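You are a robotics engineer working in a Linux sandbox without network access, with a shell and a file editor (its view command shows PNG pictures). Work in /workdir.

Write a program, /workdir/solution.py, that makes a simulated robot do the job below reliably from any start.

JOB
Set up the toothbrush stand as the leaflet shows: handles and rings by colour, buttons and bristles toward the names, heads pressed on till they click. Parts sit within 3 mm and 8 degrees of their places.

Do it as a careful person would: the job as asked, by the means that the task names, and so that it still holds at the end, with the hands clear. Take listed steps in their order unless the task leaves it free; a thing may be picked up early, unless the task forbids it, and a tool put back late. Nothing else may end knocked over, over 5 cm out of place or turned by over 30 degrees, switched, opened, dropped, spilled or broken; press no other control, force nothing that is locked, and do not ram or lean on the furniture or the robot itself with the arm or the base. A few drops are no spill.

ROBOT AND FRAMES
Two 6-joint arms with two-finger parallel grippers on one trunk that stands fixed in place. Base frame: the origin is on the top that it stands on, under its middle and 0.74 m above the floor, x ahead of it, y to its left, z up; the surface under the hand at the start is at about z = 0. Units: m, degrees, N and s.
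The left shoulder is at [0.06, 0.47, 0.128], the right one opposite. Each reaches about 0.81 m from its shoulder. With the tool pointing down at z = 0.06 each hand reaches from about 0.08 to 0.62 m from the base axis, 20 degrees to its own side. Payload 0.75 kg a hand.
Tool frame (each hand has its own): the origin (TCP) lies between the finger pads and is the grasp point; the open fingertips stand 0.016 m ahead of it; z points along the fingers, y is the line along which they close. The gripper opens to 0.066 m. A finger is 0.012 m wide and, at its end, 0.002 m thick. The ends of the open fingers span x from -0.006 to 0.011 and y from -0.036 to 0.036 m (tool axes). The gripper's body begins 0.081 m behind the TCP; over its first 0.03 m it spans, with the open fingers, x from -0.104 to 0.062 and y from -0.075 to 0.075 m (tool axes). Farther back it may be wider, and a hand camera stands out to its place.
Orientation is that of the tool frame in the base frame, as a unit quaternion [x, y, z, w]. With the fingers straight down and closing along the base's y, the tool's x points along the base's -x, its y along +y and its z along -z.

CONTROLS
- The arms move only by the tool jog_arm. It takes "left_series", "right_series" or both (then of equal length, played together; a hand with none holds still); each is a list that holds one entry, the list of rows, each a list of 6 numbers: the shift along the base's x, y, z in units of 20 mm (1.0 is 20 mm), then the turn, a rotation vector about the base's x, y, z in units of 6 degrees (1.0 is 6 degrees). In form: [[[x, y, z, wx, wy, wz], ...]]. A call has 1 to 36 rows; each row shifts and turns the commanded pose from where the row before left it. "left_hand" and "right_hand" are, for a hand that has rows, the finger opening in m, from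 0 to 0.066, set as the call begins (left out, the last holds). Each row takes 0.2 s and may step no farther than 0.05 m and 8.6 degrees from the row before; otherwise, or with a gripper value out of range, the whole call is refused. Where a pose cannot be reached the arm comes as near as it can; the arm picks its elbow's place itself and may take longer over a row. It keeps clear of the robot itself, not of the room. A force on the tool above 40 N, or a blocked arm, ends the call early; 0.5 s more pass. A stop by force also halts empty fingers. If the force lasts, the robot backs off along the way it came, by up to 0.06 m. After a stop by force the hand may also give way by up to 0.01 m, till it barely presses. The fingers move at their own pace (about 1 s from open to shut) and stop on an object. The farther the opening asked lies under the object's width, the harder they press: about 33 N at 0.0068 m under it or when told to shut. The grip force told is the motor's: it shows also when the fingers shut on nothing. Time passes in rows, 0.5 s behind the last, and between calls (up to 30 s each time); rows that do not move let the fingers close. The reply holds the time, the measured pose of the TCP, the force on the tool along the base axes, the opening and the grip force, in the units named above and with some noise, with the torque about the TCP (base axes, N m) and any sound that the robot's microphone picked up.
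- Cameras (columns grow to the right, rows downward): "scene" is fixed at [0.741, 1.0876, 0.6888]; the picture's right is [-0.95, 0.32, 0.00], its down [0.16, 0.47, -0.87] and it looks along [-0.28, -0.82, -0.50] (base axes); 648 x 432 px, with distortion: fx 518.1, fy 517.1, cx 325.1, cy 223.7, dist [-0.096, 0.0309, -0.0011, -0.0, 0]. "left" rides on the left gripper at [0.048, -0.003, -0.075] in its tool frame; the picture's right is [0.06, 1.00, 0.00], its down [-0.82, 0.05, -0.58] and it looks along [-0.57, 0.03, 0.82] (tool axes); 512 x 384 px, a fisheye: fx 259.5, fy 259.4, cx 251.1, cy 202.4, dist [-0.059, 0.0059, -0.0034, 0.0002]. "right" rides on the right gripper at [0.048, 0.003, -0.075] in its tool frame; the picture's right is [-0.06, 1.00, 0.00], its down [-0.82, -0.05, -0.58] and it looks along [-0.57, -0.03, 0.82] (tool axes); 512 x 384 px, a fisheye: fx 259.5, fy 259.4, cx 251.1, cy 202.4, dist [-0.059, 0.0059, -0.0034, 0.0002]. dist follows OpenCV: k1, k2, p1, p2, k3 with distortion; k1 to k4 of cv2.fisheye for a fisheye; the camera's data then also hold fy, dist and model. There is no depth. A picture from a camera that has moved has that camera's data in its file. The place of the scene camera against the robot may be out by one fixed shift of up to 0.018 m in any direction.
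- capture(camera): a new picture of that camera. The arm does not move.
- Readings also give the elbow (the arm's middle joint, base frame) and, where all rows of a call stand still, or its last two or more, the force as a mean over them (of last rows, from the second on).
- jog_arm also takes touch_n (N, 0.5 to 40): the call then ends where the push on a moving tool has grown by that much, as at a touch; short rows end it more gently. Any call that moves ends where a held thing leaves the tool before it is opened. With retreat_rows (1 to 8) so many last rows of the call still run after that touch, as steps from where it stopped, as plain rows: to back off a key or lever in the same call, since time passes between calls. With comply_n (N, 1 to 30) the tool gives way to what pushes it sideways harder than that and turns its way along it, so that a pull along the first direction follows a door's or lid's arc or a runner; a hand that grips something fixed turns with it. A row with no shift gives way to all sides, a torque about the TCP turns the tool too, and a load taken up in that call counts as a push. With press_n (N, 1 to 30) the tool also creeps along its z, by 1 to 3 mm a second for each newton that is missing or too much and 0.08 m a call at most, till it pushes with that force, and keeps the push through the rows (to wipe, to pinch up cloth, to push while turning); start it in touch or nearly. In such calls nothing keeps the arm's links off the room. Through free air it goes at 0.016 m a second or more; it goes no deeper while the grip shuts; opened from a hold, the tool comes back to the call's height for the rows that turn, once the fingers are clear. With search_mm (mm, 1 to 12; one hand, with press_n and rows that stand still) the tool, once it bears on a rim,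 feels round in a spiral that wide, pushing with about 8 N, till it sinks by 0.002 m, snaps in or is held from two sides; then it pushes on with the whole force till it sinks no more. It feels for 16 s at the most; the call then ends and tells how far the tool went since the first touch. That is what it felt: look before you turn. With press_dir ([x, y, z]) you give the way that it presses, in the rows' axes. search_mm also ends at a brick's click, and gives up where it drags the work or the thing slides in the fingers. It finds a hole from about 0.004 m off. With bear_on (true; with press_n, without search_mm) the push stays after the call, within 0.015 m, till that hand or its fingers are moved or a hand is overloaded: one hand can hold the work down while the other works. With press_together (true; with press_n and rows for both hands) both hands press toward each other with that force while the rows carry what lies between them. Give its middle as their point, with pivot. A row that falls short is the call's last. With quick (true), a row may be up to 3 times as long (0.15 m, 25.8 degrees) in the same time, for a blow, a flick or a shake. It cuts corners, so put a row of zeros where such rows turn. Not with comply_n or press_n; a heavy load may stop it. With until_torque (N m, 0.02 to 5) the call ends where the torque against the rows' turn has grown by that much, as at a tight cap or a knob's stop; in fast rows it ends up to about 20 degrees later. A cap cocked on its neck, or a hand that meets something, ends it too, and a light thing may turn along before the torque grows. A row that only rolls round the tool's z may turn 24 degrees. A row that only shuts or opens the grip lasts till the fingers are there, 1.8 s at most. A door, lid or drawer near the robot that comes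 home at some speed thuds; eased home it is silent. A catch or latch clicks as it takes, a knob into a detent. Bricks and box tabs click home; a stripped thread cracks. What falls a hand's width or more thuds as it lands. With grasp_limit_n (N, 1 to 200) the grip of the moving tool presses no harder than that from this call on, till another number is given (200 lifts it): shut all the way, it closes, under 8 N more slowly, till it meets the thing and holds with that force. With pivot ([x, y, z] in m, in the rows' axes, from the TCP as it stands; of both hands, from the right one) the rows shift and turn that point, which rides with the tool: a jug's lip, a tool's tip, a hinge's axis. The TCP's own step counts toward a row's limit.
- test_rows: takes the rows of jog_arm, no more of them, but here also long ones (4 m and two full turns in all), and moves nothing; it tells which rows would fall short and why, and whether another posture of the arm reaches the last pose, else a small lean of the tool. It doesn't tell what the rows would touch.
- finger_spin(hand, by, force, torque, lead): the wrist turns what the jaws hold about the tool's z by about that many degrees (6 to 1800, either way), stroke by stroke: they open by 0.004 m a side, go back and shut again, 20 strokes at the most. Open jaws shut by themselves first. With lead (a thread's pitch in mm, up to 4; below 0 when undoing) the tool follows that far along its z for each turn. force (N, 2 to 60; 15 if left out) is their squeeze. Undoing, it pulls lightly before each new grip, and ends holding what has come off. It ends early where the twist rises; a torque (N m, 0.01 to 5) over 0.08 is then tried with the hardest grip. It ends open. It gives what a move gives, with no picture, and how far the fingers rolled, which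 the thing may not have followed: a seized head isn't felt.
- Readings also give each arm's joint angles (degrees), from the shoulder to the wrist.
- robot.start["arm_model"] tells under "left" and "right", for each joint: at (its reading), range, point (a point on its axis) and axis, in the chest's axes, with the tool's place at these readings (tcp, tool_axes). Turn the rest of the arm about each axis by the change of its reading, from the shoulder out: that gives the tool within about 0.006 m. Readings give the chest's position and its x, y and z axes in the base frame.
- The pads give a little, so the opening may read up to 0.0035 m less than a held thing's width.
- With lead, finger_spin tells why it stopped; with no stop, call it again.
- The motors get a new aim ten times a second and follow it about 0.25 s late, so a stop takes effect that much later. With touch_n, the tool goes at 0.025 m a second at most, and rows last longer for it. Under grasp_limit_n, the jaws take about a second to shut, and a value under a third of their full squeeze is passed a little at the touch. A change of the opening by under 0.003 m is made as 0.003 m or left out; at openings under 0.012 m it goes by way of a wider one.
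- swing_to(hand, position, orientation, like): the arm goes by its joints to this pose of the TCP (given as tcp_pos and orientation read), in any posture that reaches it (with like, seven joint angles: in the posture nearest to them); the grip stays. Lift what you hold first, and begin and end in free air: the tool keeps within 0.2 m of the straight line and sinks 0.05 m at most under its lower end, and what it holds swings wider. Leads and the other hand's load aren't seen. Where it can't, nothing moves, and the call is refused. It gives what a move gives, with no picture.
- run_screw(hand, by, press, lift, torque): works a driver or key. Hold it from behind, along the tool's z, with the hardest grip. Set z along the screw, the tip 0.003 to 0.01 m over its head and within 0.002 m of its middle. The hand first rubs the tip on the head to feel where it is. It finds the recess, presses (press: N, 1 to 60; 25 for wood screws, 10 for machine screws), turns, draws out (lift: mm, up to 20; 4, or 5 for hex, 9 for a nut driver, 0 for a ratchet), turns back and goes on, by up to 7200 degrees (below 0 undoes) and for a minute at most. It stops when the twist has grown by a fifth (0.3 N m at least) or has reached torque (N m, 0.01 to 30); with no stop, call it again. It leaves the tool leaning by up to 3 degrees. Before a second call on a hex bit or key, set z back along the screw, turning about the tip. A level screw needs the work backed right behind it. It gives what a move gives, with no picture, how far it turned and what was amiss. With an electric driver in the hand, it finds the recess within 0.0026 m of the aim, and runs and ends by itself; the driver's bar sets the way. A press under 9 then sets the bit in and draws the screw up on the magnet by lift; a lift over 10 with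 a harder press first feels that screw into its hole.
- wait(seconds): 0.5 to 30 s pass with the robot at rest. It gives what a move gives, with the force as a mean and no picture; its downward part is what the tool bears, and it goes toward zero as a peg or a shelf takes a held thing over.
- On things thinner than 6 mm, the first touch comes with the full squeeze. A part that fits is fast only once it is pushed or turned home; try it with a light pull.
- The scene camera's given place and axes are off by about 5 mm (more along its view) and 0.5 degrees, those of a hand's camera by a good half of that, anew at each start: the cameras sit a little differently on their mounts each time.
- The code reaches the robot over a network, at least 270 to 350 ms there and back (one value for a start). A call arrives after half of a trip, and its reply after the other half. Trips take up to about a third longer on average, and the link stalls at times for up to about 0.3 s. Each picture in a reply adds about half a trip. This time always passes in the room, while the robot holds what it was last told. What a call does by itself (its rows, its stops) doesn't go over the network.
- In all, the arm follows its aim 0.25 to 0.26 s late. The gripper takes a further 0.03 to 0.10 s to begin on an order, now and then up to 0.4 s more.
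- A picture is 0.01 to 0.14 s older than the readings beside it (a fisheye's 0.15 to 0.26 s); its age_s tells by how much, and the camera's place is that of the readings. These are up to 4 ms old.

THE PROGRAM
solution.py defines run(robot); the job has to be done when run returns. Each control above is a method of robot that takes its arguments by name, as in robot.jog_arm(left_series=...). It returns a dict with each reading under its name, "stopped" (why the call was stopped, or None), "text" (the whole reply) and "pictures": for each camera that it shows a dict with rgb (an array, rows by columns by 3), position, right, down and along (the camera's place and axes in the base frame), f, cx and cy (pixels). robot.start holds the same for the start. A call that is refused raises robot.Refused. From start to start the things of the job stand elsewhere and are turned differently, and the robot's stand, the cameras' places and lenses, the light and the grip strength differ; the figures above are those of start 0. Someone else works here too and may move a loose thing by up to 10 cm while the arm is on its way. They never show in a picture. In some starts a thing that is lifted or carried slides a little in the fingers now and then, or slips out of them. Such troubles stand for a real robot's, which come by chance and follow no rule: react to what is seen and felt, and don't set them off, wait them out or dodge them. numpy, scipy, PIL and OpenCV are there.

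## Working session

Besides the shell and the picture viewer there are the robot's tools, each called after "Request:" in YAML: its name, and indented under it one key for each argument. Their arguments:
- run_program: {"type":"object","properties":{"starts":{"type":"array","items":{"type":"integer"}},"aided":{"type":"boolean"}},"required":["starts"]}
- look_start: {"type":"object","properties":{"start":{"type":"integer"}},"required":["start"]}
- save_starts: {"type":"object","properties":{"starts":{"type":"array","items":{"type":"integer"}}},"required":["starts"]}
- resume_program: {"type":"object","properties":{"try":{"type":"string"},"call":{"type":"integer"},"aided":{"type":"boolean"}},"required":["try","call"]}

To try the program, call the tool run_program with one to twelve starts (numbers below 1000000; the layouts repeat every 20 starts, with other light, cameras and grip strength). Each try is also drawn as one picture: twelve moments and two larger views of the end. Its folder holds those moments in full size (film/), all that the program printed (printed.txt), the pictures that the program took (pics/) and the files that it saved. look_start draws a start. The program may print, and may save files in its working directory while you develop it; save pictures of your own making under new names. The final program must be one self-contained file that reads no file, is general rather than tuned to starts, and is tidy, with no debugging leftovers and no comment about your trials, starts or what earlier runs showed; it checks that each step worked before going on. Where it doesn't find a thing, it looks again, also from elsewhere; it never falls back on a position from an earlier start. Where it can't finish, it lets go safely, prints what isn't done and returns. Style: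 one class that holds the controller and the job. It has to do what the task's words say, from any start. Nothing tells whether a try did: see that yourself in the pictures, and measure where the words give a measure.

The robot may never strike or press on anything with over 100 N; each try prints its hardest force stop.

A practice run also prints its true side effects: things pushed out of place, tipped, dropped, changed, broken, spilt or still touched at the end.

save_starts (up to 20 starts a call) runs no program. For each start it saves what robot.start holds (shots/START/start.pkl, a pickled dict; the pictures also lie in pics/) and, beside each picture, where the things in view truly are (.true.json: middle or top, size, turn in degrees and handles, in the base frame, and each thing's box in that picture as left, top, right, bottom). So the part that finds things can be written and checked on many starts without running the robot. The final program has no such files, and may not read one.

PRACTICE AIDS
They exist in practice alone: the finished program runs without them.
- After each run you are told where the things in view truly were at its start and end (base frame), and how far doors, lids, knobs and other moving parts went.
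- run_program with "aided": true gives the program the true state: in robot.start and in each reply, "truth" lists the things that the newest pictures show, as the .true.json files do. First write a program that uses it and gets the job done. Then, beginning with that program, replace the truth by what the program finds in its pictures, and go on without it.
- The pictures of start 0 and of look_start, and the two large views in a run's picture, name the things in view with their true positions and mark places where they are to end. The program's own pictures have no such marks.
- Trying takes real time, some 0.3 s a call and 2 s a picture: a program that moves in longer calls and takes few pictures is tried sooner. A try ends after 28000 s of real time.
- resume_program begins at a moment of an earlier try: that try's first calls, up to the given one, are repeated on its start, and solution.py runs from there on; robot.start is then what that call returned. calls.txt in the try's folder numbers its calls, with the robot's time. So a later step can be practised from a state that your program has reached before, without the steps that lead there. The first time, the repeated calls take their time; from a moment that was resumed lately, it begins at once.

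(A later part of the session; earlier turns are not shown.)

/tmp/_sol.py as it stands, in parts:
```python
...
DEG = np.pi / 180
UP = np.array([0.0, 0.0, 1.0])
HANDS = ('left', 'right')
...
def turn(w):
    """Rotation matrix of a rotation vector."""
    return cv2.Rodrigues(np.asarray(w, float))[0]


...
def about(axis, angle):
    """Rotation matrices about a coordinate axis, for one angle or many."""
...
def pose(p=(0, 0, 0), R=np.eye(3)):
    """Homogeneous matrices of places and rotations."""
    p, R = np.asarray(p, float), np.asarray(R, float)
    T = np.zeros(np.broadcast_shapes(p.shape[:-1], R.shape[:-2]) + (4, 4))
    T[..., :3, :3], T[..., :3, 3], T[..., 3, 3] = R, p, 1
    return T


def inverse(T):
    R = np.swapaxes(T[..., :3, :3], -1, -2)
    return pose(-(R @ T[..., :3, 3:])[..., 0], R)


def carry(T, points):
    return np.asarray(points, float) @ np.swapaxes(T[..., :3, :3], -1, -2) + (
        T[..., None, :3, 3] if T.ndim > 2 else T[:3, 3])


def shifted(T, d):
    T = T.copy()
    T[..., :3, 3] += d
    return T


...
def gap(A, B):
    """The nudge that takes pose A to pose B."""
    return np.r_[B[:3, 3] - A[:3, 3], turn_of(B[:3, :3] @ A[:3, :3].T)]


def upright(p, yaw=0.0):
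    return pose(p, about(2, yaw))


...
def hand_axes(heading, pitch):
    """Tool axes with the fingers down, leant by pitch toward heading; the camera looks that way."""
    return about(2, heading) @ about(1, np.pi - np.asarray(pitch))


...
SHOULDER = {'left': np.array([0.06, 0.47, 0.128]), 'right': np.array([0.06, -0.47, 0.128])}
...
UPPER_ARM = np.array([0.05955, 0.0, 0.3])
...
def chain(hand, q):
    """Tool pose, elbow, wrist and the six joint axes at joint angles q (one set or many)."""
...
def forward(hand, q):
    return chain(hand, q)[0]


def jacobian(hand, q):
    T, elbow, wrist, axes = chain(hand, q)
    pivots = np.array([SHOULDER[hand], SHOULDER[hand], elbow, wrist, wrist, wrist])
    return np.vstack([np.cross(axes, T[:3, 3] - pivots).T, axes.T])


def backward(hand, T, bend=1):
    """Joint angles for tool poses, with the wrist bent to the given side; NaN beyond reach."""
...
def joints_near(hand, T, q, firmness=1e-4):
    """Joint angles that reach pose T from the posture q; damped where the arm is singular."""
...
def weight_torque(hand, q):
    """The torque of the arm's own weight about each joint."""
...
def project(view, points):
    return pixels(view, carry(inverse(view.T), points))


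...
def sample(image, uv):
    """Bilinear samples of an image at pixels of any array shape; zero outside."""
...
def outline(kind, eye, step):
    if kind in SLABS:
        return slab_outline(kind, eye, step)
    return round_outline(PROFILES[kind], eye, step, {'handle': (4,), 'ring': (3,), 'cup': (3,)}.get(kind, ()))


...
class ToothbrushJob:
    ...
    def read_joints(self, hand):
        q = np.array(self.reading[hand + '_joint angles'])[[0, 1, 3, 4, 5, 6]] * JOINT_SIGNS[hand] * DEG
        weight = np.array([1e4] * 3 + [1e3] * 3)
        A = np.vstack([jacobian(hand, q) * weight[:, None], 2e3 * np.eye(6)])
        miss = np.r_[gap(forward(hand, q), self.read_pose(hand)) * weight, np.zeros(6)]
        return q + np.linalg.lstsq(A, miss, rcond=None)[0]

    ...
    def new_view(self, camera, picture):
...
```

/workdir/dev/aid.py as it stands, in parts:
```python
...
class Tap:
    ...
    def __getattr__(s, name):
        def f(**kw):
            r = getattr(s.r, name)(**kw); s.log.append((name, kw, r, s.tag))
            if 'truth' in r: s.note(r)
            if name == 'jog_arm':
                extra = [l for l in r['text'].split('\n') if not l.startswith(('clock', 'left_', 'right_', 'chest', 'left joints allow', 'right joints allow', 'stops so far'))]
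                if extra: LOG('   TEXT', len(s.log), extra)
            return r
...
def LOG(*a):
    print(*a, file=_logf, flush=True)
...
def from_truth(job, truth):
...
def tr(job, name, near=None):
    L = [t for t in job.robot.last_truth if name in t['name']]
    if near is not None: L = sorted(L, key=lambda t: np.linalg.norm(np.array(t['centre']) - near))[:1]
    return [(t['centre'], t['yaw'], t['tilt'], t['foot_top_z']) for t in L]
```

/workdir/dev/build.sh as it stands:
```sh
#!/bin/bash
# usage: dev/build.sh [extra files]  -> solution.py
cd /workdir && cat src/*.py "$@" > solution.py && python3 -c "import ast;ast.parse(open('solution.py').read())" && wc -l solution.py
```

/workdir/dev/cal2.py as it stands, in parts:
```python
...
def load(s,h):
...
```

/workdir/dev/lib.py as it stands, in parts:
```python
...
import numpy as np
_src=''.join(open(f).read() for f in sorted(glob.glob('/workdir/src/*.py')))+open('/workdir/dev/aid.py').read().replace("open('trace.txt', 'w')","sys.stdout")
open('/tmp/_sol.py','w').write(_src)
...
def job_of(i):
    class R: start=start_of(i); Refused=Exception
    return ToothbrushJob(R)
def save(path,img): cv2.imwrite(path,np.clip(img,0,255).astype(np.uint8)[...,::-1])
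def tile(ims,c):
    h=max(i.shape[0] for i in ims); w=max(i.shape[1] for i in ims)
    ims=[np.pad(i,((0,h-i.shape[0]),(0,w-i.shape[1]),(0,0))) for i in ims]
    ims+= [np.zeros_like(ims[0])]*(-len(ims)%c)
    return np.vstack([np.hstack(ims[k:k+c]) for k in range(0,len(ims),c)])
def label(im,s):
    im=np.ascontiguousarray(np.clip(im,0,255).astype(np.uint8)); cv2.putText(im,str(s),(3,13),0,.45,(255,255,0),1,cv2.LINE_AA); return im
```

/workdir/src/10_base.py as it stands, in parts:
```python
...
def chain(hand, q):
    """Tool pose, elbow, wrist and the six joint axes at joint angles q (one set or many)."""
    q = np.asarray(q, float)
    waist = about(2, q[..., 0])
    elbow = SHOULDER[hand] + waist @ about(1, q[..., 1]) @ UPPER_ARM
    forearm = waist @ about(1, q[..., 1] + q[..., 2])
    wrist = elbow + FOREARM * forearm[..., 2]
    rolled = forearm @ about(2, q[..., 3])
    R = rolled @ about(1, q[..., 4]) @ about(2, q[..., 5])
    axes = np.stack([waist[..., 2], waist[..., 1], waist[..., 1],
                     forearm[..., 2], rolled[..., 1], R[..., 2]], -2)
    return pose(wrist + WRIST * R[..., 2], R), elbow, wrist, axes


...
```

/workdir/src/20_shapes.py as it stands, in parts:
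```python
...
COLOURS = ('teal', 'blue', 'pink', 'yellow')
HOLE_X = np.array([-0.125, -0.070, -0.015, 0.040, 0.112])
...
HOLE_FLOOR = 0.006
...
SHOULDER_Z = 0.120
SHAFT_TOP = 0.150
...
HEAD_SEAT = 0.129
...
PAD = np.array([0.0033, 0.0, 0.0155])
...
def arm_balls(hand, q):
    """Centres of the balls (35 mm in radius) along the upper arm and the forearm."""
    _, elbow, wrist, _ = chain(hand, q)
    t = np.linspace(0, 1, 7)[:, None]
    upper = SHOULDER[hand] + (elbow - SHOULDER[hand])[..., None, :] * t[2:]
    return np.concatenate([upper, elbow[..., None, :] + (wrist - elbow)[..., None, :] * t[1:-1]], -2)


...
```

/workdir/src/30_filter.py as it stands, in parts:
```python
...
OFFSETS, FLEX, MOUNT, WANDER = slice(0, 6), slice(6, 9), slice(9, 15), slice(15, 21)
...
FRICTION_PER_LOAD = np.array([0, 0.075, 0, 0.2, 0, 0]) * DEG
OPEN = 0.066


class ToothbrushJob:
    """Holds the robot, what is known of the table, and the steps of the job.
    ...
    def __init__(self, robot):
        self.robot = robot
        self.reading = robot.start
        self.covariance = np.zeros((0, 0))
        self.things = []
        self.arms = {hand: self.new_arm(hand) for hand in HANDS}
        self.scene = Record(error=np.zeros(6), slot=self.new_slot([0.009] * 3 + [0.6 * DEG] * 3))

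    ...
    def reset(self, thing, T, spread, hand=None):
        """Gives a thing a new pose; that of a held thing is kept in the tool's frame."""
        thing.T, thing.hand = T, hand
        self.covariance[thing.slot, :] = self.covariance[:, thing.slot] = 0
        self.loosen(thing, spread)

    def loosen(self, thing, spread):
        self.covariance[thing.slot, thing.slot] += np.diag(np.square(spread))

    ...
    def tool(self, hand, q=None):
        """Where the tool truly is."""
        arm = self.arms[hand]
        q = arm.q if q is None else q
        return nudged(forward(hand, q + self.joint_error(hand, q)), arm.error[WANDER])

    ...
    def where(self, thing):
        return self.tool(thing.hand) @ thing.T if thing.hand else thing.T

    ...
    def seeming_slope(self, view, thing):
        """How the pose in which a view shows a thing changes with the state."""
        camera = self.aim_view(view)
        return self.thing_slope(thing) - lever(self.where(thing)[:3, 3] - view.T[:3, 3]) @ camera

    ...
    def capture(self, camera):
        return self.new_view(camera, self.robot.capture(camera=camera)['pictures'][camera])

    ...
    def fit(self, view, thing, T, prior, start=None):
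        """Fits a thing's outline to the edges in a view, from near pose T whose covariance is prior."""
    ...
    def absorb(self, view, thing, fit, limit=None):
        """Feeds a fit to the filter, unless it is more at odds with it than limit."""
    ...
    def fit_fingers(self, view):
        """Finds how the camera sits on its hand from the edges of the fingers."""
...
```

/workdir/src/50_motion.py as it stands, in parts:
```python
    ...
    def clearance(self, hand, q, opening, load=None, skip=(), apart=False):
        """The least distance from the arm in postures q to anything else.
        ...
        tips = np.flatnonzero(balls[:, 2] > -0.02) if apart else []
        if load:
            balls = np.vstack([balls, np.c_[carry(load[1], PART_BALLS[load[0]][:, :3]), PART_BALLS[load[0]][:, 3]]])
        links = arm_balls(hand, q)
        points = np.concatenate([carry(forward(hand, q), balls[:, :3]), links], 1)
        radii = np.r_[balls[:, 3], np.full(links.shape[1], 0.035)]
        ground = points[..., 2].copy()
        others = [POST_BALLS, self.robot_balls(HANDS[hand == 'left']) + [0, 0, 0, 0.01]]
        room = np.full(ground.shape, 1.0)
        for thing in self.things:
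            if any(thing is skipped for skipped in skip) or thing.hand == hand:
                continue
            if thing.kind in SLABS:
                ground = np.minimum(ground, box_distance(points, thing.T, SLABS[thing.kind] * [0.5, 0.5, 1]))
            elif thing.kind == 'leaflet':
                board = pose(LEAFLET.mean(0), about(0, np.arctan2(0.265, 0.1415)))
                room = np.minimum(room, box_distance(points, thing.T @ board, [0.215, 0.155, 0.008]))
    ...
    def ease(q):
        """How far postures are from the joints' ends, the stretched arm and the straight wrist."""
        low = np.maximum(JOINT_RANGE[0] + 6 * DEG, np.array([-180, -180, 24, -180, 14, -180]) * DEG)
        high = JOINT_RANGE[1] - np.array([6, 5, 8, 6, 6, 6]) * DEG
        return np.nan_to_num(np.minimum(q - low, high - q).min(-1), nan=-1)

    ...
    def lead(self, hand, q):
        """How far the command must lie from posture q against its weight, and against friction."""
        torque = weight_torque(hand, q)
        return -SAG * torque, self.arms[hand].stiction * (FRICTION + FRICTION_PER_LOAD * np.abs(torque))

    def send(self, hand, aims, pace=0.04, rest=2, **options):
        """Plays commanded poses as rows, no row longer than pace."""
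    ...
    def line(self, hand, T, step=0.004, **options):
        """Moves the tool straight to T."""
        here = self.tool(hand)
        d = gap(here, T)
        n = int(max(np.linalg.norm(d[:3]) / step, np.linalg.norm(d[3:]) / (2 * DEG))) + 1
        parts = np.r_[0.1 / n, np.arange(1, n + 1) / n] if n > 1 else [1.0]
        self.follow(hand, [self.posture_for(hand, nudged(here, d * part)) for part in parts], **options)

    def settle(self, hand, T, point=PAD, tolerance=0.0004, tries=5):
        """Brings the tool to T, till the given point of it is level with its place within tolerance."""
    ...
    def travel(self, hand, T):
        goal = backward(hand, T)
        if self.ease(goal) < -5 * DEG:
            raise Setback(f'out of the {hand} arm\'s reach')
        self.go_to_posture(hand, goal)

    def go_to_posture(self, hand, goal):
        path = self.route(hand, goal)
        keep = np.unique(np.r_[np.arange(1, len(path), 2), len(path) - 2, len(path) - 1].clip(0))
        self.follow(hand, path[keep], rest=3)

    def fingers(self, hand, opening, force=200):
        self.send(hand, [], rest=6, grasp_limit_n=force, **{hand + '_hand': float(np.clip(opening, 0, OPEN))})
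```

View /tmp/m.png

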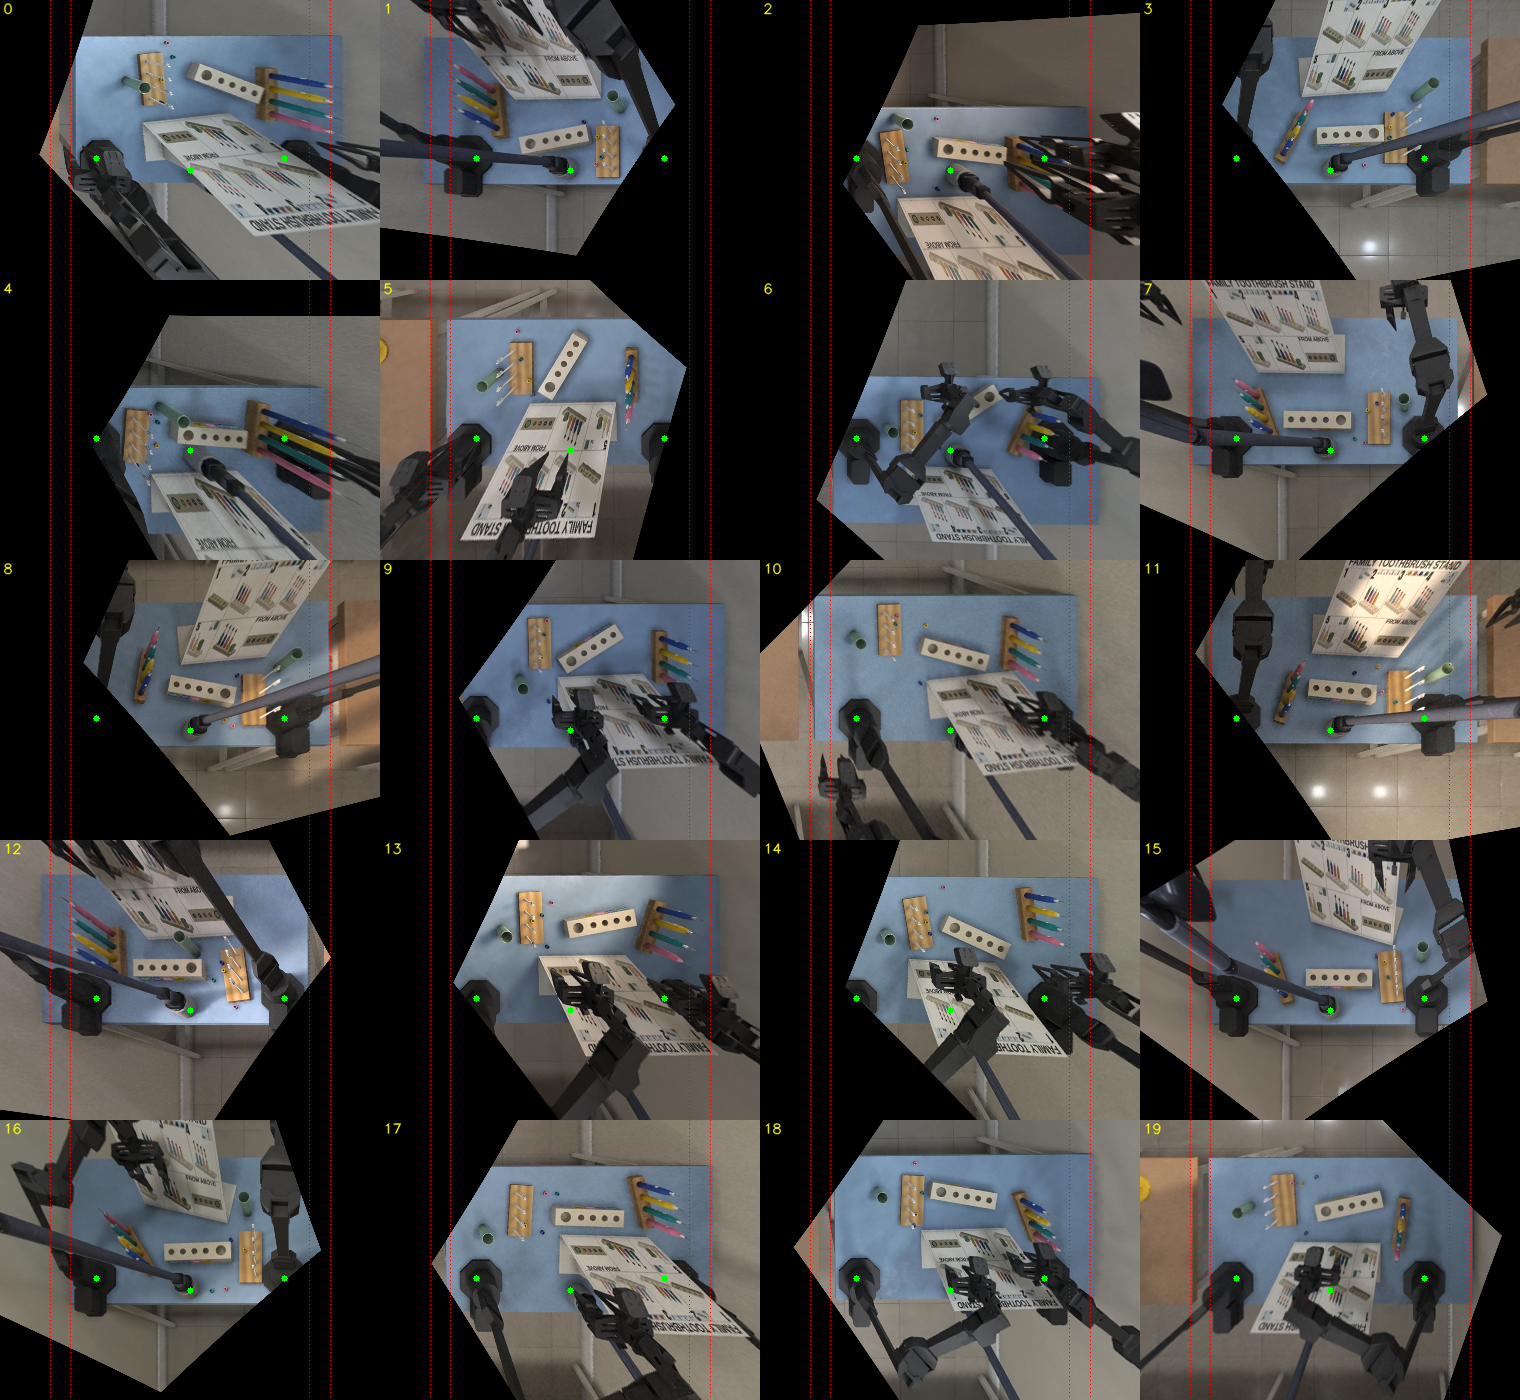

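```bash
cd /workdir && cat >> dev/lib.py <<'E'
def shot_view(s):
    v=Record(name=s['cam'],image=s['image'].astype(np.float32),T=s['T'],focal=s['focal'],centre=s['centre'],dist=s['dist'],fisheye=s['fisheye'])
    v.blocked=np.zeros(v.image.shape[:2],np.uint8); return v
def zoom(v,c,half,z,pts=()):
    x0,y0=int(c[0]-half[0]),int(c[1]-half[1])
    M=np.array([[z,0,-x0*z+(z-1)/2],[0,z,-y0*z+(z-1)/2]],float)
    im=cv2.warpAffine(np.clip(v.image,0,255).astype(np.uint8),M,(int(2*half[0]*z),int(2*half[1]*z)),flags=cv2.INTER_CUBIC)
    for uv,col in pts:
        for p in np.reshape(uv,(-1,2)):
            q=M@np.r_[p,1]
            if np.abs(q).max()<5000: cv2.circle(im,(int(q[0]*8),int(q[1]*8)),8,col,-1,cv2.LINE_AA,3)
    return im
def outline_px(v,kind,T,px=2.5):
    eye=carry(inverse(T),v.T[:3,3]); return project(v,carry(T,outline(kind,eye,px*np.linalg.norm(eye)/v.focal[0])[0]))
E
cat > /tmp/a.py <<'E'
exec(open('/workdir/dev/lib.py').read())
for i in (0,1,7,9,10,12,13,14,16,17,18):
    job=job_of(i); v=job.new_view('scene',job.robot.start['pictures']['scene'])
    side=1 if i in (1,7,12,16) else -1
    ys=np.arange(.5,.95,.002)
    def prof(xs,z):
        P=np.stack(np.broadcast_arrays(xs[:,None],side*ys[None],z),-1); im=sample(v.image,project(v,P)); return im
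    im=prof(np.arange(.3,.6,.005),0.); b=np.median((im[...,2]-im[...,0])/(im.sum(-1)+1),0); e=ys[np.argmin(np.gradient(b))]
    im=prof(np.arange(-.6,-.1,.01) if side>0 else np.arange(.8,1.2,.01),-.74); g=np.median(im.sum(-1),0); k=np.argmax(np.gradient(g))
    print(i,round(e,3),round(ys[k],3),round(ys[k]-e,3))
sh=pickle.load(open('/workdir/runs/006_start11/log.pkl','rb'))['shots']
ims=[]
for s in sh:
    if 'yellow' not in s['tag']: continue
    v=shot_view(s); T=dict(s['things'])['yellow handle']
    print(s['tag'])
    ims.append(label(zoom(v,(250,190),(60,140),3,[(outline_px(v,'handle',T),(255,0,0))]),s['tag']))
save('/tmp/m.png',tile(ims[:4]+ims[5:6],5))
E
python3 /tmp/a.py
```

```text
0 0.756 0.886 0.13
1 0.734 0.842 0.108
7 0.688 0.768 0.08
9 0.774 0.876 0.102
10 0.636 0.736 0.1
12 0.746 0.848 0.102
13 0.746 0.842 0.096
14 0.74 0.838 0.098
16 0.598 0.696 0.098
17 0.71 0.73 0.02
18 0.72 0.814 0.094
above yellow handle
at yellow handle
shut yellow handle
lifted yellow handle
over yellow handle
hover yellow handle
hover yellow handle
lower yellow handle
lower yellow handle
```

View /tmp/m.png

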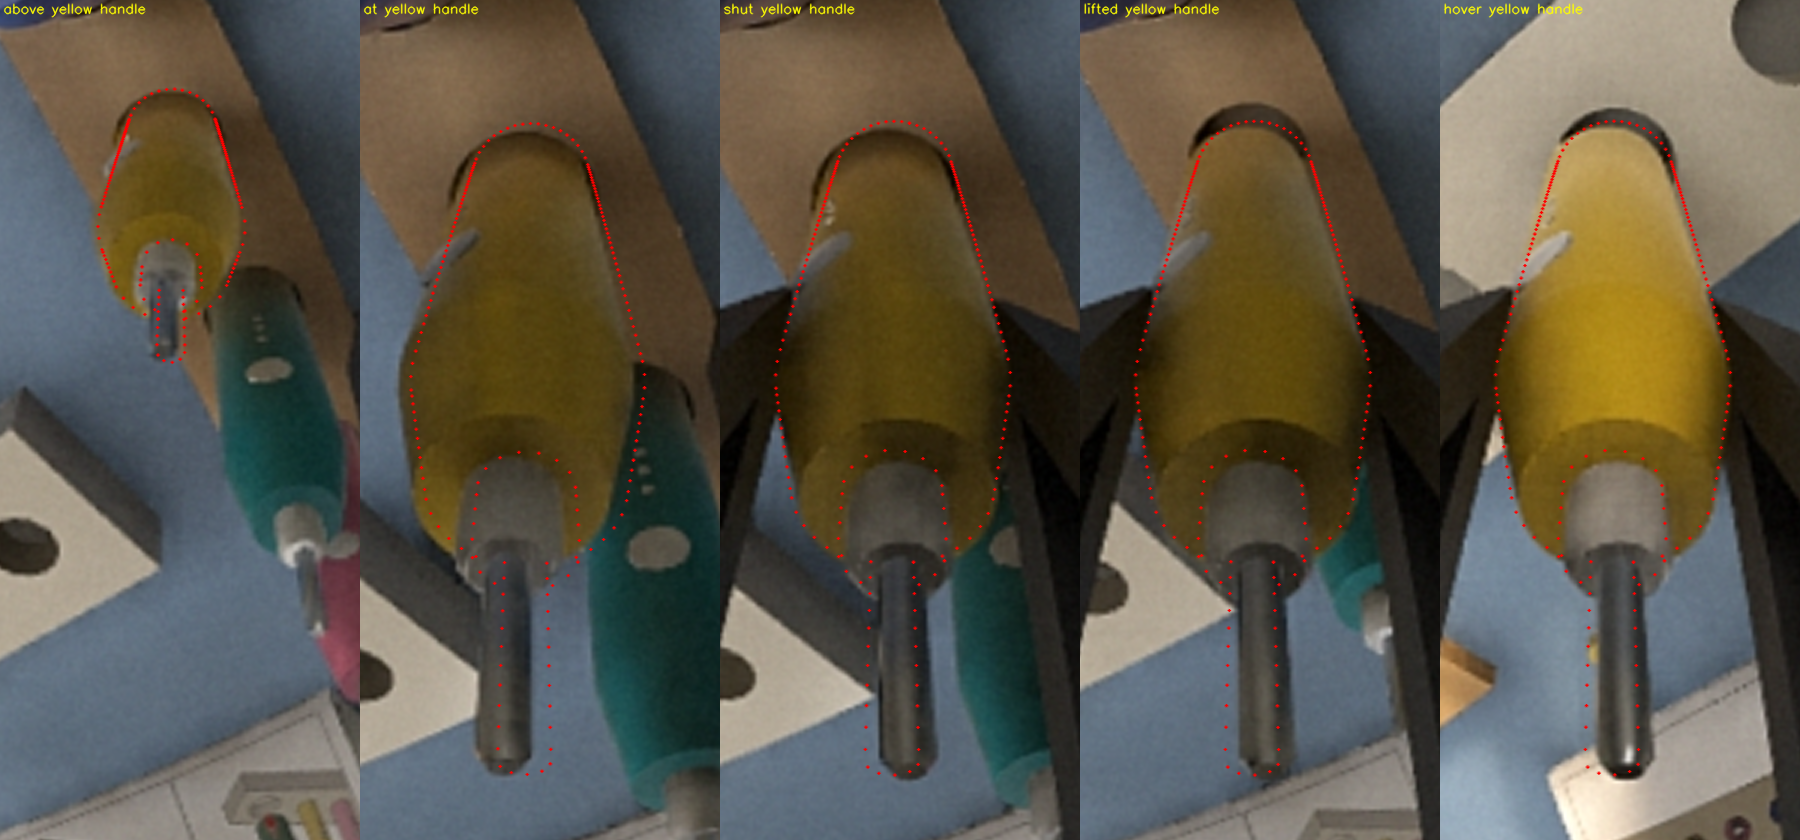

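```bash
cd /workdir && cat dev/srv.py | head -30; cat > /tmp/a.py <<'E'
exec(open('/workdir/dev/lib.py').read())
for st in (11,17):
    L=pickle.load(open(f'/workdir/runs/004_start{st}/log.pkl','rb'))
    print(type(L['log'][0]), len(L['log'])); e=L['log'][0]
    print([type(x) if not isinstance(x,(str,int)) else x for x in e] if not isinstance(e,dict) else e.keys())
E
python3 /tmp/a.py
```

```text
from cal2 import *
def readq(r,h):
    q=joints(r,h);J=jac(h,q);W=np.diag([1e4]*3+[1e3]*3);pp,RR=fk(h,q)
    A=np.vstack([W@J,np.eye(6)/.0005]);b=np.r_[W@np.r_[np.array(r[h+'_tcp_pos'])-pp,lg(Rot.from_quat(r[h+'_orientation']).as_matrix()@RR.T)],np.zeros(6)]
    return q+np.linalg.lstsq(A,b,rcond=None)[0]
if __name__=='__main__':
 for s,h in((11,'right'),(11,'left'),(17,'right'),(17,'left'),(10,'left')):
    D=pickle.load(open(f'runs/004_start{s}/log.pkl','rb'))
    L=[e for e in D['log'] if e['h']==h and e['tag']!='open']
    Q=np.array([readq(e['r'],h) for e in L]);G=np.array([grav(h,q) for q in Q]);dq=np.diff(Q,axis=0,prepend=Q[:1]);mv=abs(dq)>.004
    def lag(x):
        return np.array([ik(h,e['cmd'][0]+x[:3],e['cmd'][1]@rv(x[3:6]))-q for e,q in zip(L,Q)])
    def res(x):
        E=lag(x);return np.r_[((E+x[6:12]*G-(x[12:18]+x[18:24]*abs(G))*np.sign(dq))*mv).ravel()/.002,x[6:]/.02]
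    r=least_squares(res,np.zeros(24),x_scale=.001,loss='soft_l1');x=r.x
    print(s,h,'dp',(x[:3]*1e3).round(1),np.degrees(x[3:6]).round(2),'sag',np.degrees(x[6:12]).round(3),'\n   f',np.degrees(x[12:18]).round(2),np.degrees(x[18:]).round(3),'res',np.degrees(r.fun[:Q.size].reshape(-1,6).std(0)*.002).round(2))
    if (s,h)==(17,'right'):
        E=lag(x)
        for i in range(0,34): print(np.degrees(dq[i]).round(1),np.degrees(E[i]).round(2),G[i,1:5].round(1))
<class 'dict'> 214
dict_keys(['h', 'tag', 'r', 'c', 'cmd'])
<class 'dict'> 214
dict_keys(['h', 'tag', 'r', 'c', 'cmd'])
```

```bash
cd /workdir && cat > /tmp/a.py <<'E'
exec(open('/workdir/dev/lib.py').read())
from scipy.optimize import least_squares
for st,h in ((11,'right'),(11,'left'),(17,'right'),(17,'left'),(10,'left')):
    D=pickle.load(open(f'/workdir/runs/004_start{st}/log.pkl','rb'))
    job=job_of(st); L=[e for e in D['log'] if e['h']==h and e['tag']!='open']
    Q=[];W=[]
    for e in L:
        job.reading=e['r']; q=job.read_joints(h); Q.append(q); W.append(jacobian(h,q).T@np.r_[e['r'][h+'_ft_force'],e['r'][h+'_ft_torque']])
    Q=np.array(Q);W=np.array(W);G=np.array([weight_torque(h,q) for q in Q])
    def res(x):
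        E=np.array([joints_near(h,pose(e['cmd'][0]+x[:3],e['cmd'][1]@turn(x[3:6])),q)-q for e,q in zip(L,Q)])/DEG
        return np.r_[(E+x[6:12]*G+x[12:18]*W-x[18:24]).ravel()/.05,x[6:18]*.3,x[18:]*.3]
    r=least_squares(res,np.zeros(24),x_scale=.001,loss='soft_l1');x=r.x
    print(st,h,x[:3]*1e3,x[3:6]/DEG,'\n sag',x[6:12],'\n give',x[12:18],'\n const',x[18:],'\n res',np.median(np.abs(r.fun[:Q.size].reshape(-1,6)),0)*.05*1.5, 'W',W.std(0))
E
python3 /tmp/a.py
```

```text
11 right [0.0841 0.8307 1.4119] [-0.2121 -0.8652 -0.1866] 
 sag [ 0.     -0.2842 -0.9859  0.1884  2.5715  2.4887] 
 give [ 0.4035 -0.3197  0.1808 -0.1237 -0.0375  3.5303] 
 const [ 0.0497 -3.4872 -4.5288  0.0039 -0.1828 -0.0001] 
 res [0.2299 0.5183 0.1724 0.0876 0.1169 0.1668] W [0.2986 0.947  2.3671 0.1343 1.6531 0.0634]
11 left [-2.9954 -2.4413  2.8002] [ 0.0959 -1.0686  0.4322] 
 sag [ 0.     -0.1884 -1.0356  0.6282  1.4891 -0.4318] 
 give [ 0.4006 -0.3584  0.1914  0.0237 -0.0561  3.6506] 
 const [-0.5166 -2.2347 -5.0393  0.0315 -0.2975  0.0001] 
 res [0.2146 0.3618 0.1781 0.0828 0.1234 0.1092] W [0.3597 1.0277 2.6665 0.1622 1.8643 0.0708]
17 right [1.8828 0.9682 0.4363] [ 0.389  -0.8602 -0.1127] 
 sag [ 0.      0.0505  0.2271  1.2692  0.3654 22.9307] 
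 give [ 0.6192 -0.4142  0.1852 -0.2233 -0.0588  3.6219] 
 const [-0.1323 -0.4706  0.3624  0.0728 -0.4697 -0.0002] 
 res [0.2612 0.5963 0.2852 0.0987 0.1493 0.1334] W [0.3545 1.1728 2.5556 0.1197 2.0766 0.0838]
17 left [0.0148 0.8953 5.8056] [ 0.8595 -0.7275 -0.0048] 
 sag [ 0.     -0.2835 -0.226   1.9936  0.7265  7.3057] 
 give [ 0.4033 -0.5696  0.1517 -0.0334 -0.0355  3.4273] 
 const [ 0.0715 -4.2904 -1.5396 -0.03    0.0825 -0.0001] 
 res [0.2845 0.355  0.3351 0.0514 0.185  0.1156] W [0.4116 1.2121 2.8113 0.1412 2.5236 0.0752]
10 left [ 1.3516 -0.3985  1.787 ] [-0.9827 -0.1002  0.2529] 
 sag [-0.     -0.1904 -0.3483  0.1134  0.841  -1.3888] 
 give [ 0.4133 -0.5732  0.159  -0.0039 -0.0451  3.5378] 
 const [-0.0764 -2.8845 -2.1137  0.032  -0.0622 -0.0002] 
 res [0.2124 0.3426 0.2229 0.0772 0.1329 0.1533] W [0.323  1.1095 2.693  0.1223 2.3056 0.0687]
```

```bash
cd /workdir && python3 - <<'E'
import re
p='src/20_shapes.py'; s=open(p).read()
s=s.replace('''    _, elbow, wrist, _ = chain(hand, q)
    t = np.linspace(0, 1, 7)[:, None]
    upper = SHOULDER[hand] + (elbow - SHOULDER[hand])[..., None, :] * t[2:]
    return np.concatenate([upper, elbow[..., None, :] + (wrist - elbow)[..., None, :] * t[1:-1]], -2)
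''','''    q = np.asarray(q, float)
    _, elbow, wrist, _ = chain(hand, q)
    t = np.linspace(0, 1, 7)[:, None]
    rising = UPPER_ARM[2] * (about(2, q[..., 0]) @ about(1, q[..., 1]))[..., None, :, 2]
    return np.concatenate([SHOULDER[hand] + rising * t[2:],
                           elbow[..., None, :] + (wrist - elbow)[..., None, :] * t[:-1]], -2)
''')
open(p,'w').write(s)
p='src/50_motion.py'; s=open(p).read()
s=s.replace("room = np.full(ground.shape, 1.0)","room = np.minimum(points[..., 1] - self.table_ends[0], self.table_ends[1] - points[..., 1]) + BEYOND_TABLE")
open(p,'w').write(s)
p='src/30_filter.py'; s=open(p).read()
s=s.replace("OPEN = 0.066\n","OPEN = 0.066\nBEYOND_TABLE = 0.075\n").replace("        self.things = []\n","        self.things = []\n        self.table_ends = [-0.59, 0.59]\n")
open(p,'w').write(s)
p='dev/aid.py'; s=open(p).read()
s=s.replace("s.log.append((name, kw, r, s.tag))","s.log.append((name, kw, {k: v for k, v in r.items() if k != 'pictures'}, s.tag))")
open(p,'w').write(s)
E
cat > dev/exp1.py <<'E'
def get(job, kind, colour=None): return next(t for t in job.things if t.kind == kind and (colour is None or t.colour == colour))
MM = np.array([1e3, 1e3, 1e3, 57.3, 57.3, 57.3])
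def see(job, v, st):
    S = job.seeming_slope(v, st); prior = S @ job.covariance @ S.T
    starts = [None] if np.trace(prior[:3, :3]) < .003 ** 2 else [np.r_[x, y, 0, 0, 0, 0] for x in np.arange(-.024, .025, .008) for y in np.arange(-.024, .025, .008)]
    F = [f for f in (job.fit(v, st, job.where(st), prior, s) for s in starts) if f]
    if not F: return
    f = max(F, key=lambda f: f.count); ok = f.support > .6 and f.count > 40 and job.absorb(v, st, f, 80)
    LOG('   see', st.name, v.name, f.count, round(f.support, 2), (f.nudge * MM).round(1), ok and round(f.odds))
def snap(job, h, tag, stand=True, also=()):
    job.robot.tag = tag; v = job.capture(h)
    if h != 'scene' and stand: see(job, v, get(job, 'stand'))
    for t in also:
        if t.kind == 'handle': see(job, v, t)
    job.shots.append(dict(tag=tag, cam=h, n=len(job.robot.log), image=v.image.astype(np.uint8), T=v.T, focal=v.focal, centre=v.centre, dist=v.dist, fisheye=v.fisheye, tool=job.tool(h) if h != 'scene' else None, opening=job.arms[h].opening if h != 'scene' else None, truth=job.robot.last_truth, things=[(t.name, job.where(t)) for t in job.things]))
    return v
def park(job, h): job.go_to_posture(h, np.array([0, -35, 95, 0, 90, 0]) * DEG)
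def calibrate(job, h):
    v = job.capture(h)
    LOG('fingers', job.fit_fingers(v), job.arms[h].error[MOUNT])
    c = get(job, 'stand').T[:3, 3]; az = np.arctan2(*(c - SHOULDER[h])[1::-1])
    for da, pitch, back, z in ((0, 10, .1, .2), (40, 25, .08, .16), (-40, 25, .08, .16), (0, 45, .12, .13), (80, 0, .03, .14), (-80, 0, .03, .14), (0, -10, 0, .12)):
        R = hand_axes(az + da * DEG, pitch * DEG); T = pose(c - back * about(2, az + da * DEG)[:, 0] + z * UP, R); q = backward(h, T)
        if job.ease(q) < 0 or job.clearance(h, q, OPEN)[0] < .03: continue
        job.travel(h, T); v = snap(job, h, 'cal'); job.fit_fingers(v)
    LOG(h, job.arms[h].error[OFFSETS] / DEG, job.arms[h].error[MOUNT])
def grasp_pose(az, pitch, height, depth):
    R = hand_axes(az, pitch); return pose(height * UP - R @ (PAD - depth * UP), R)
def say(job, h, what, T=None):
    r = job.reading; a = job.arms[h]
    job.states.append(dict(n=len(job.robot.log), what=what, h=h, q=a.q, aim=a.aim, tool=job.tool(h), T=T, trim=a.trim, slack=a.slack, F=r[h + '_ft_force'], M=r[h + '_ft_torque']))
    LOG(len(job.robot.log), what, 'miss' if T is not None else '', (gap(T, job.tool(h)) * MM).round(1) if T is not None else '', 'F', r[h + '_ft_force'], 'w', r[h + '_gripper_width'], r[h + '_finger_force'])
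def choose(job, h, thing, goal, height, depth, opening, pitches, azs=None, free=False, hover=.04):
    best = None
    for pitch in list(pitches) + [p for p in (0, 15, 30, 45, 60) if p not in pitches]:
        for az in (np.arange(0, 360, 15) if azs is None else azs):
            G = grasp_pose(az * DEG, pitch * DEG, height, depth)
            q = backward(h, np.array([thing.T @ G, shifted(thing.T @ G, hover * UP)]))
            if job.ease(q).min() < 0: continue
            c0 = job.clearance(h, q, opening, skip=[thing], apart=True).min()
            if c0 < .002: continue
            for spin in (np.arange(0, 360, 30) if free else [0]):
                g = goal @ upright([0, 0, 0], spin * DEG); q2 = backward(h, np.array([g @ G, shifted(g @ G, hover * UP)]))
                if job.ease(q2).min() < 0: continue
                c = min(c0, job.clearance(h, q2, opening, skip=[thing], apart=True).min())
                s = min(c, .012) * 100 - abs(pitch - pitches[0]) / 60 - abs(q2[0, 5]) * .1 - abs(q[0, 5]) * .05
                if c > .002 and (best is None or s > best[0]): best = (s, G, g, az, pitch, c)
    LOG('chosen', thing.name, best and best[3:]); return best[1:3]
def pick(job, h, thing, G, opening, hover=.04, lift=.04, force=200):
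    job.fingers(h, opening); T = thing.T @ G
    if thing.kind == 'handle': job.loosen(thing, [.001, .001, .0002, .015, .015, 0])
    job.travel(h, shifted(T, hover * UP)); snap(job, h, 'above ' + thing.name, False, [thing])
    job.line(h, shifted(T, .01 * UP)); snap(job, h, 'near ' + thing.name, False, [thing]); T = thing.T @ G if thing.kind != 'handle' else thing.T @ G
    job.line(h, T); say(job, h, 'down', T); job.settle(h, T); say(job, h, 'settled', T); snap(job, h, 'at ' + thing.name, False, [thing])
    job.fingers(h, 0, force); say(job, h, 'shut', T)
    job.reset(thing, inverse(job.tool(h)) @ thing.T, [.001] * 3 + [.02] * 3, h); job.arms[h].load = thing
    snap(job, h, 'shut ' + thing.name, False); LOG(tr(job, thing.name if thing.colour is None else thing.colour, job.where(thing)[:3, 3]))
    for k in (.005, .01, .02, lift):
        job.line(h, shifted(T, k * UP), touching=True); say(job, h, 'lift %g' % k, shifted(T, k * UP))
    snap(job, h, 'lifted ' + thing.name, False, [thing]); LOG(tr(job, thing.name if thing.colour is None else thing.colour, job.where(thing)[:3, 3]), job.where(thing)[:3, 3])
def let_go(job, h, thing, opening, up=.05):
    T = job.where(thing); job.fingers(h, opening); say(job, h, 'opened'); job.reset(thing, T, [.001] * 3 + [.02] * 3); job.arms[h].load = None
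    job.line(h, shifted(job.tool(h), up * UP), touching=True); say(job, h, 'up')
def lower(job, h, thing, goal, heights, name, pic=(), touching=True, stop=1):
    for z in heights:
        T = shifted(goal, z * UP) @ inverse(thing.T); job.line(h, T, step=.002, touching=touching); say(job, h, 'lower %g' % z, T)
        if z in pic: snap(job, h, 'lower ' + thing.name); LOG(tr(job, name, job.where(thing)[:3, 3]), job.where(thing)[:3, 3])
        if gap(T, job.tool(h))[2] > stop: return False
    return True
def hover_at(job, h, thing, goal, z, name):
    job.travel(h, shifted(goal, (z + .016) * UP) @ inverse(thing.T)); snap(job, h, 'over ' + thing.name, True, [thing])
    lower(job, h, thing, goal, [z + .01, z + .006, z + .003], name, touching=False); snap(job, h, 'hover ' + thing.name, True, [thing])
    lower(job, h, thing, goal, [z + .001, z], name, touching=False)
    T = shifted(goal, z * UP) @ inverse(thing.T); job.settle(h, T, thing.T[:3, 3]); say(job, h, 'hover', T); snap(job, h, 'hover ' + thing.name, True, [thing])
    LOG(tr(job, name, job.where(thing)[:3, 3]), job.where(thing)[:3, 3], goal[:3, 3])
def search(job, h, thing, goal, name, n=10, mm=3):
    job.send(h, [], rest=2, press_n=n, search_mm=mm, press_dir=[0, 0, -1]); say(job, h, 'searched', goal @ inverse(thing.T))
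    job.send(h, [], rest=3); say(job, h, 'still', goal @ inverse(thing.T))
    a = job.arms[h]; a.aim = forward(h, a.q + job.lead(h, a.q)[0] + a.trim); a.slack = np.zeros(6)
    snap(job, h, 'searched ' + thing.name); LOG(tr(job, name, job.where(thing)[:3, 3]), job.where(thing)[:3, 3])
def run(robot):
    robot = Tap(robot); job = ToothbrushJob(robot); job.shots = []; job.states = []; from_truth(job, robot.start['truth']); job.table_ends = [-.735, .59]
    try:
        st = get(job, 'stand'); hh = 'right' if get(job, 'handle').T[1, 3] < 0 else 'left'; oh = HANDS[hh == 'left']
        park(job, 'left'); park(job, 'right'); snap(job, 'scene', 'scene')
        calibrate(job, hh)
        for i, pitches, off in ((3, [0, 15, 30], 0), (1, [30, 45], 0), (2, [15, 0], .002)):
            th = get(job, 'handle', COLOURS[i]); goal = st.T @ pose([HOLE_X[i], 0, HOLE_FLOOR]); nm = COLOURS[i] + ' brush'
            G, goal = choose(job, hh, th, goal, .088, .004, .05, pitches)
            pick(job, hh, th, G, .05, hover=.06)
            goal = st.T @ pose([HOLE_X[i] + off, 0, HOLE_FLOOR])
            hover_at(job, hh, th, goal, .027, nm)
            if lower(job, hh, th, goal, [.024, .021, .018], nm, (.018,), stop=.0025): lower(job, hh, th, goal, [.01, .003, 0, -.003], nm, (-.003,))
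            else: search(job, hh, th, goal, nm)
            let_go(job, hh, th, .05, .06); snap(job, hh, 'placed'); LOG(tr(job, nm), goal[:3, 3]); job.reset(th, st.T @ pose([HOLE_X[i], 0, HOLE_FLOOR]), [.0005, .0005, .0001] + [.02] * 3)
        park(job, hh); calibrate(job, oh); h = oh
        for i, pitches in ((3, [0, 15, 30]), (1, [30, 45])):
            hd = get(job, 'handle', COLOURS[i])
            th = get(job, 'ring', COLOURS[i]); goal = hd.T @ pose([0, 0, SHOULDER_Z]); nm = COLOURS[i] + ' marker'
            G, goal = choose(job, h, th, goal, .005, .004 if pitches[0] == 0 else .002, .032, pitches, free=True)
            pick(job, h, th, G, .032)
            job.travel(h, shifted(goal, .05 * UP) @ inverse(th.T)); snap(job, h, 'look', True, [hd]); goal[:3, 3] = carry(hd.T, [0, 0, SHOULDER_Z + .015]) - .015 * UP
            hover_at(job, h, th, goal, .034, nm)
            lower(job, h, th, goal, [.028, .02, .013, .010, .007, .004, .001, -.002], nm, (.02, .01, -.002), stop=.004)
            let_go(job, h, th, .032); snap(job, h, 'placed', True, [hd]); LOG(tr(job, nm), goal[:3, 3]); job.reset(th, goal, [.0005] * 3 + [.01] * 3)
        heads = sorted([t for t in job.things if t.kind == 'head'], key=lambda t: -t.T[0, 3])
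        for th, i, pitches, height in ((heads[0], 3, [0, 15, 30], .066), (heads[1], 1, [45, 30], .025)):
            hd = get(job, 'handle', COLOURS[i]); goal = st.T @ pose([HOLE_X[i], 0, HOLE_FLOOR + HEAD_SEAT]); nm = 'fresh'
            G, goal = choose(job, h, th, goal, height, .004, .036, pitches, azs=[90, 270] if height > .05 else None)
            pick(job, h, th, G, .036, hover=.05)
            job.travel(h, shifted(goal, .05 * UP) @ inverse(th.T)); snap(job, h, 'look', True, [hd]); goal[:3, 3] = carry(hd.T, [0, 0, SHAFT_TOP]) - (SHAFT_TOP - HEAD_SEAT) * UP
            hover_at(job, h, th, goal, .026, nm)
            lower(job, h, th, goal, [.022, .019, .016, .012, .008, .004, .001, -.002, -.005, -.009, -.014, -.02, -.026], nm, (.016, .001, -.009, -.026))
            job.line(h, job.tool(h), touching=True)
            let_go(job, h, th, .036, .06); snap(job, h, 'placed'); LOG(tr(job, nm, goal[:3, 3]), goal[:3, 3]); job.reset(th, goal, [.0005] * 3 + [.01] * 3)
    except Exception:
        import traceback; LOG(traceback.format_exc()); print(traceback.format_exc()[-300:])
    pickle.dump(dict(shots=job.shots, states=job.states, log=robot.log), open('log.pkl', 'wb'))
E
dev/build.sh dev/aid.py dev/exp1.py
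```

```text
1078 solution.py
```

Request:
run_program:
  starts: [11]
  aided: true

```text
start 11: the program ran to its end; ended at 169 s after 77 calls; force stops 0; side effects: none; picture: runs/009_start11/film.png
truly, at the start (base frame, m): toothbrush stand middle [0.171, -0.017, 0.015], turned -96.0 degrees; teal brush handle middle [0.174, 0.231, 0.08], turned -122.0 degrees; teal marker ring middle [0.12, -0.278, 0.016], turned -90.0 degrees; blue brush handle middle [0.06, 0.268, 0.08], turned -99.0 degrees; blue marker ring middle [0.27, -0.091, 0.004], turned -166.0 degrees; pink brush handle middle [0.231, 0.212, 0.08], turned -114.0 degrees; pink marker ring middle [0.174, -0.223, 0.004], turned -54.0 degrees; yellow brush handle middle [0.117, 0.25, 0.08], turned -92.0 degrees; yellow marker ring middle [0.299, -0.204, 0.004], turned 170.0 degrees; green rinse cup middle [0.242, -0.455, 0.038], turned 162.0 degrees; fresh brush head middle [0.058, -0.333, 0.052], turned -90.0 degrees; fresh brush head middle [0.118, -0.333, 0.052], turned -90.0 degrees; fresh brush head middle [0.178, -0.333, 0.052], turned -90.0 degrees; fresh brush head middle [0.238, -0.333, 0.052], turned -90.0 degrees; peg board middle [0.15, -0.305, 0.014], turned -90.0 degrees; leaflet middle [0.451, -0.096, 0.133], turned -93.0 degrees
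truly, at the end (base frame, m): toothbrush stand middle [0.171, -0.017, 0.015], turned -96.0 degrees; teal brush handle middle [0.174, 0.232, 0.08], turned -122.0 degrees; teal marker ring middle [0.12, -0.278, 0.016], turned -90.0 degrees; blue brush handle middle [0.056, 0.219, 0.074], turned -101.0 degrees; blue marker ring middle [0.27, -0.091, 0.004], turned -166.0 degrees; pink brush handle middle [0.231, 0.213, 0.08], turned -114.0 degrees; pink marker ring middle [0.174, -0.223, 0.004], turned -54.0 degrees; yellow brush handle middle [0.167, -0.057, 0.084], turned -96.0 degrees; yellow marker ring middle [0.299, -0.204, 0.004], turned 170.0 degrees; green rinse cup middle [0.242, -0.455, 0.038], turned 162.0 degrees; fresh brush head middle [0.058, -0.333, 0.052], turned -90.0 degrees; fresh brush head middle [0.118, -0.333, 0.052], turned -90.0 degrees; fresh brush head middle [0.178, -0.333, 0.052], turned -90.0 degrees; fresh brush head middle [0.238, -0.333, 0.052], turned -90.0 degrees; handle block middle [0.146, 0.241, 0.012], turned -108.0 degrees; peg board middle [0.15, -0.305, 0.014], turned -90.0 degrees
~~~~~~^^^^^^^^^^^^^^^^^^^^^^^^^^
  File "solution.py", line 872, in follow
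    raise Setback(f'the {hand} arm was stopped: {self.reading["stopped"]}')
<run_path>.Setback: the left arm was stopped: stopped in row 9 (left hand): the held thing left the tool; the commanded pose is now the measured one
```

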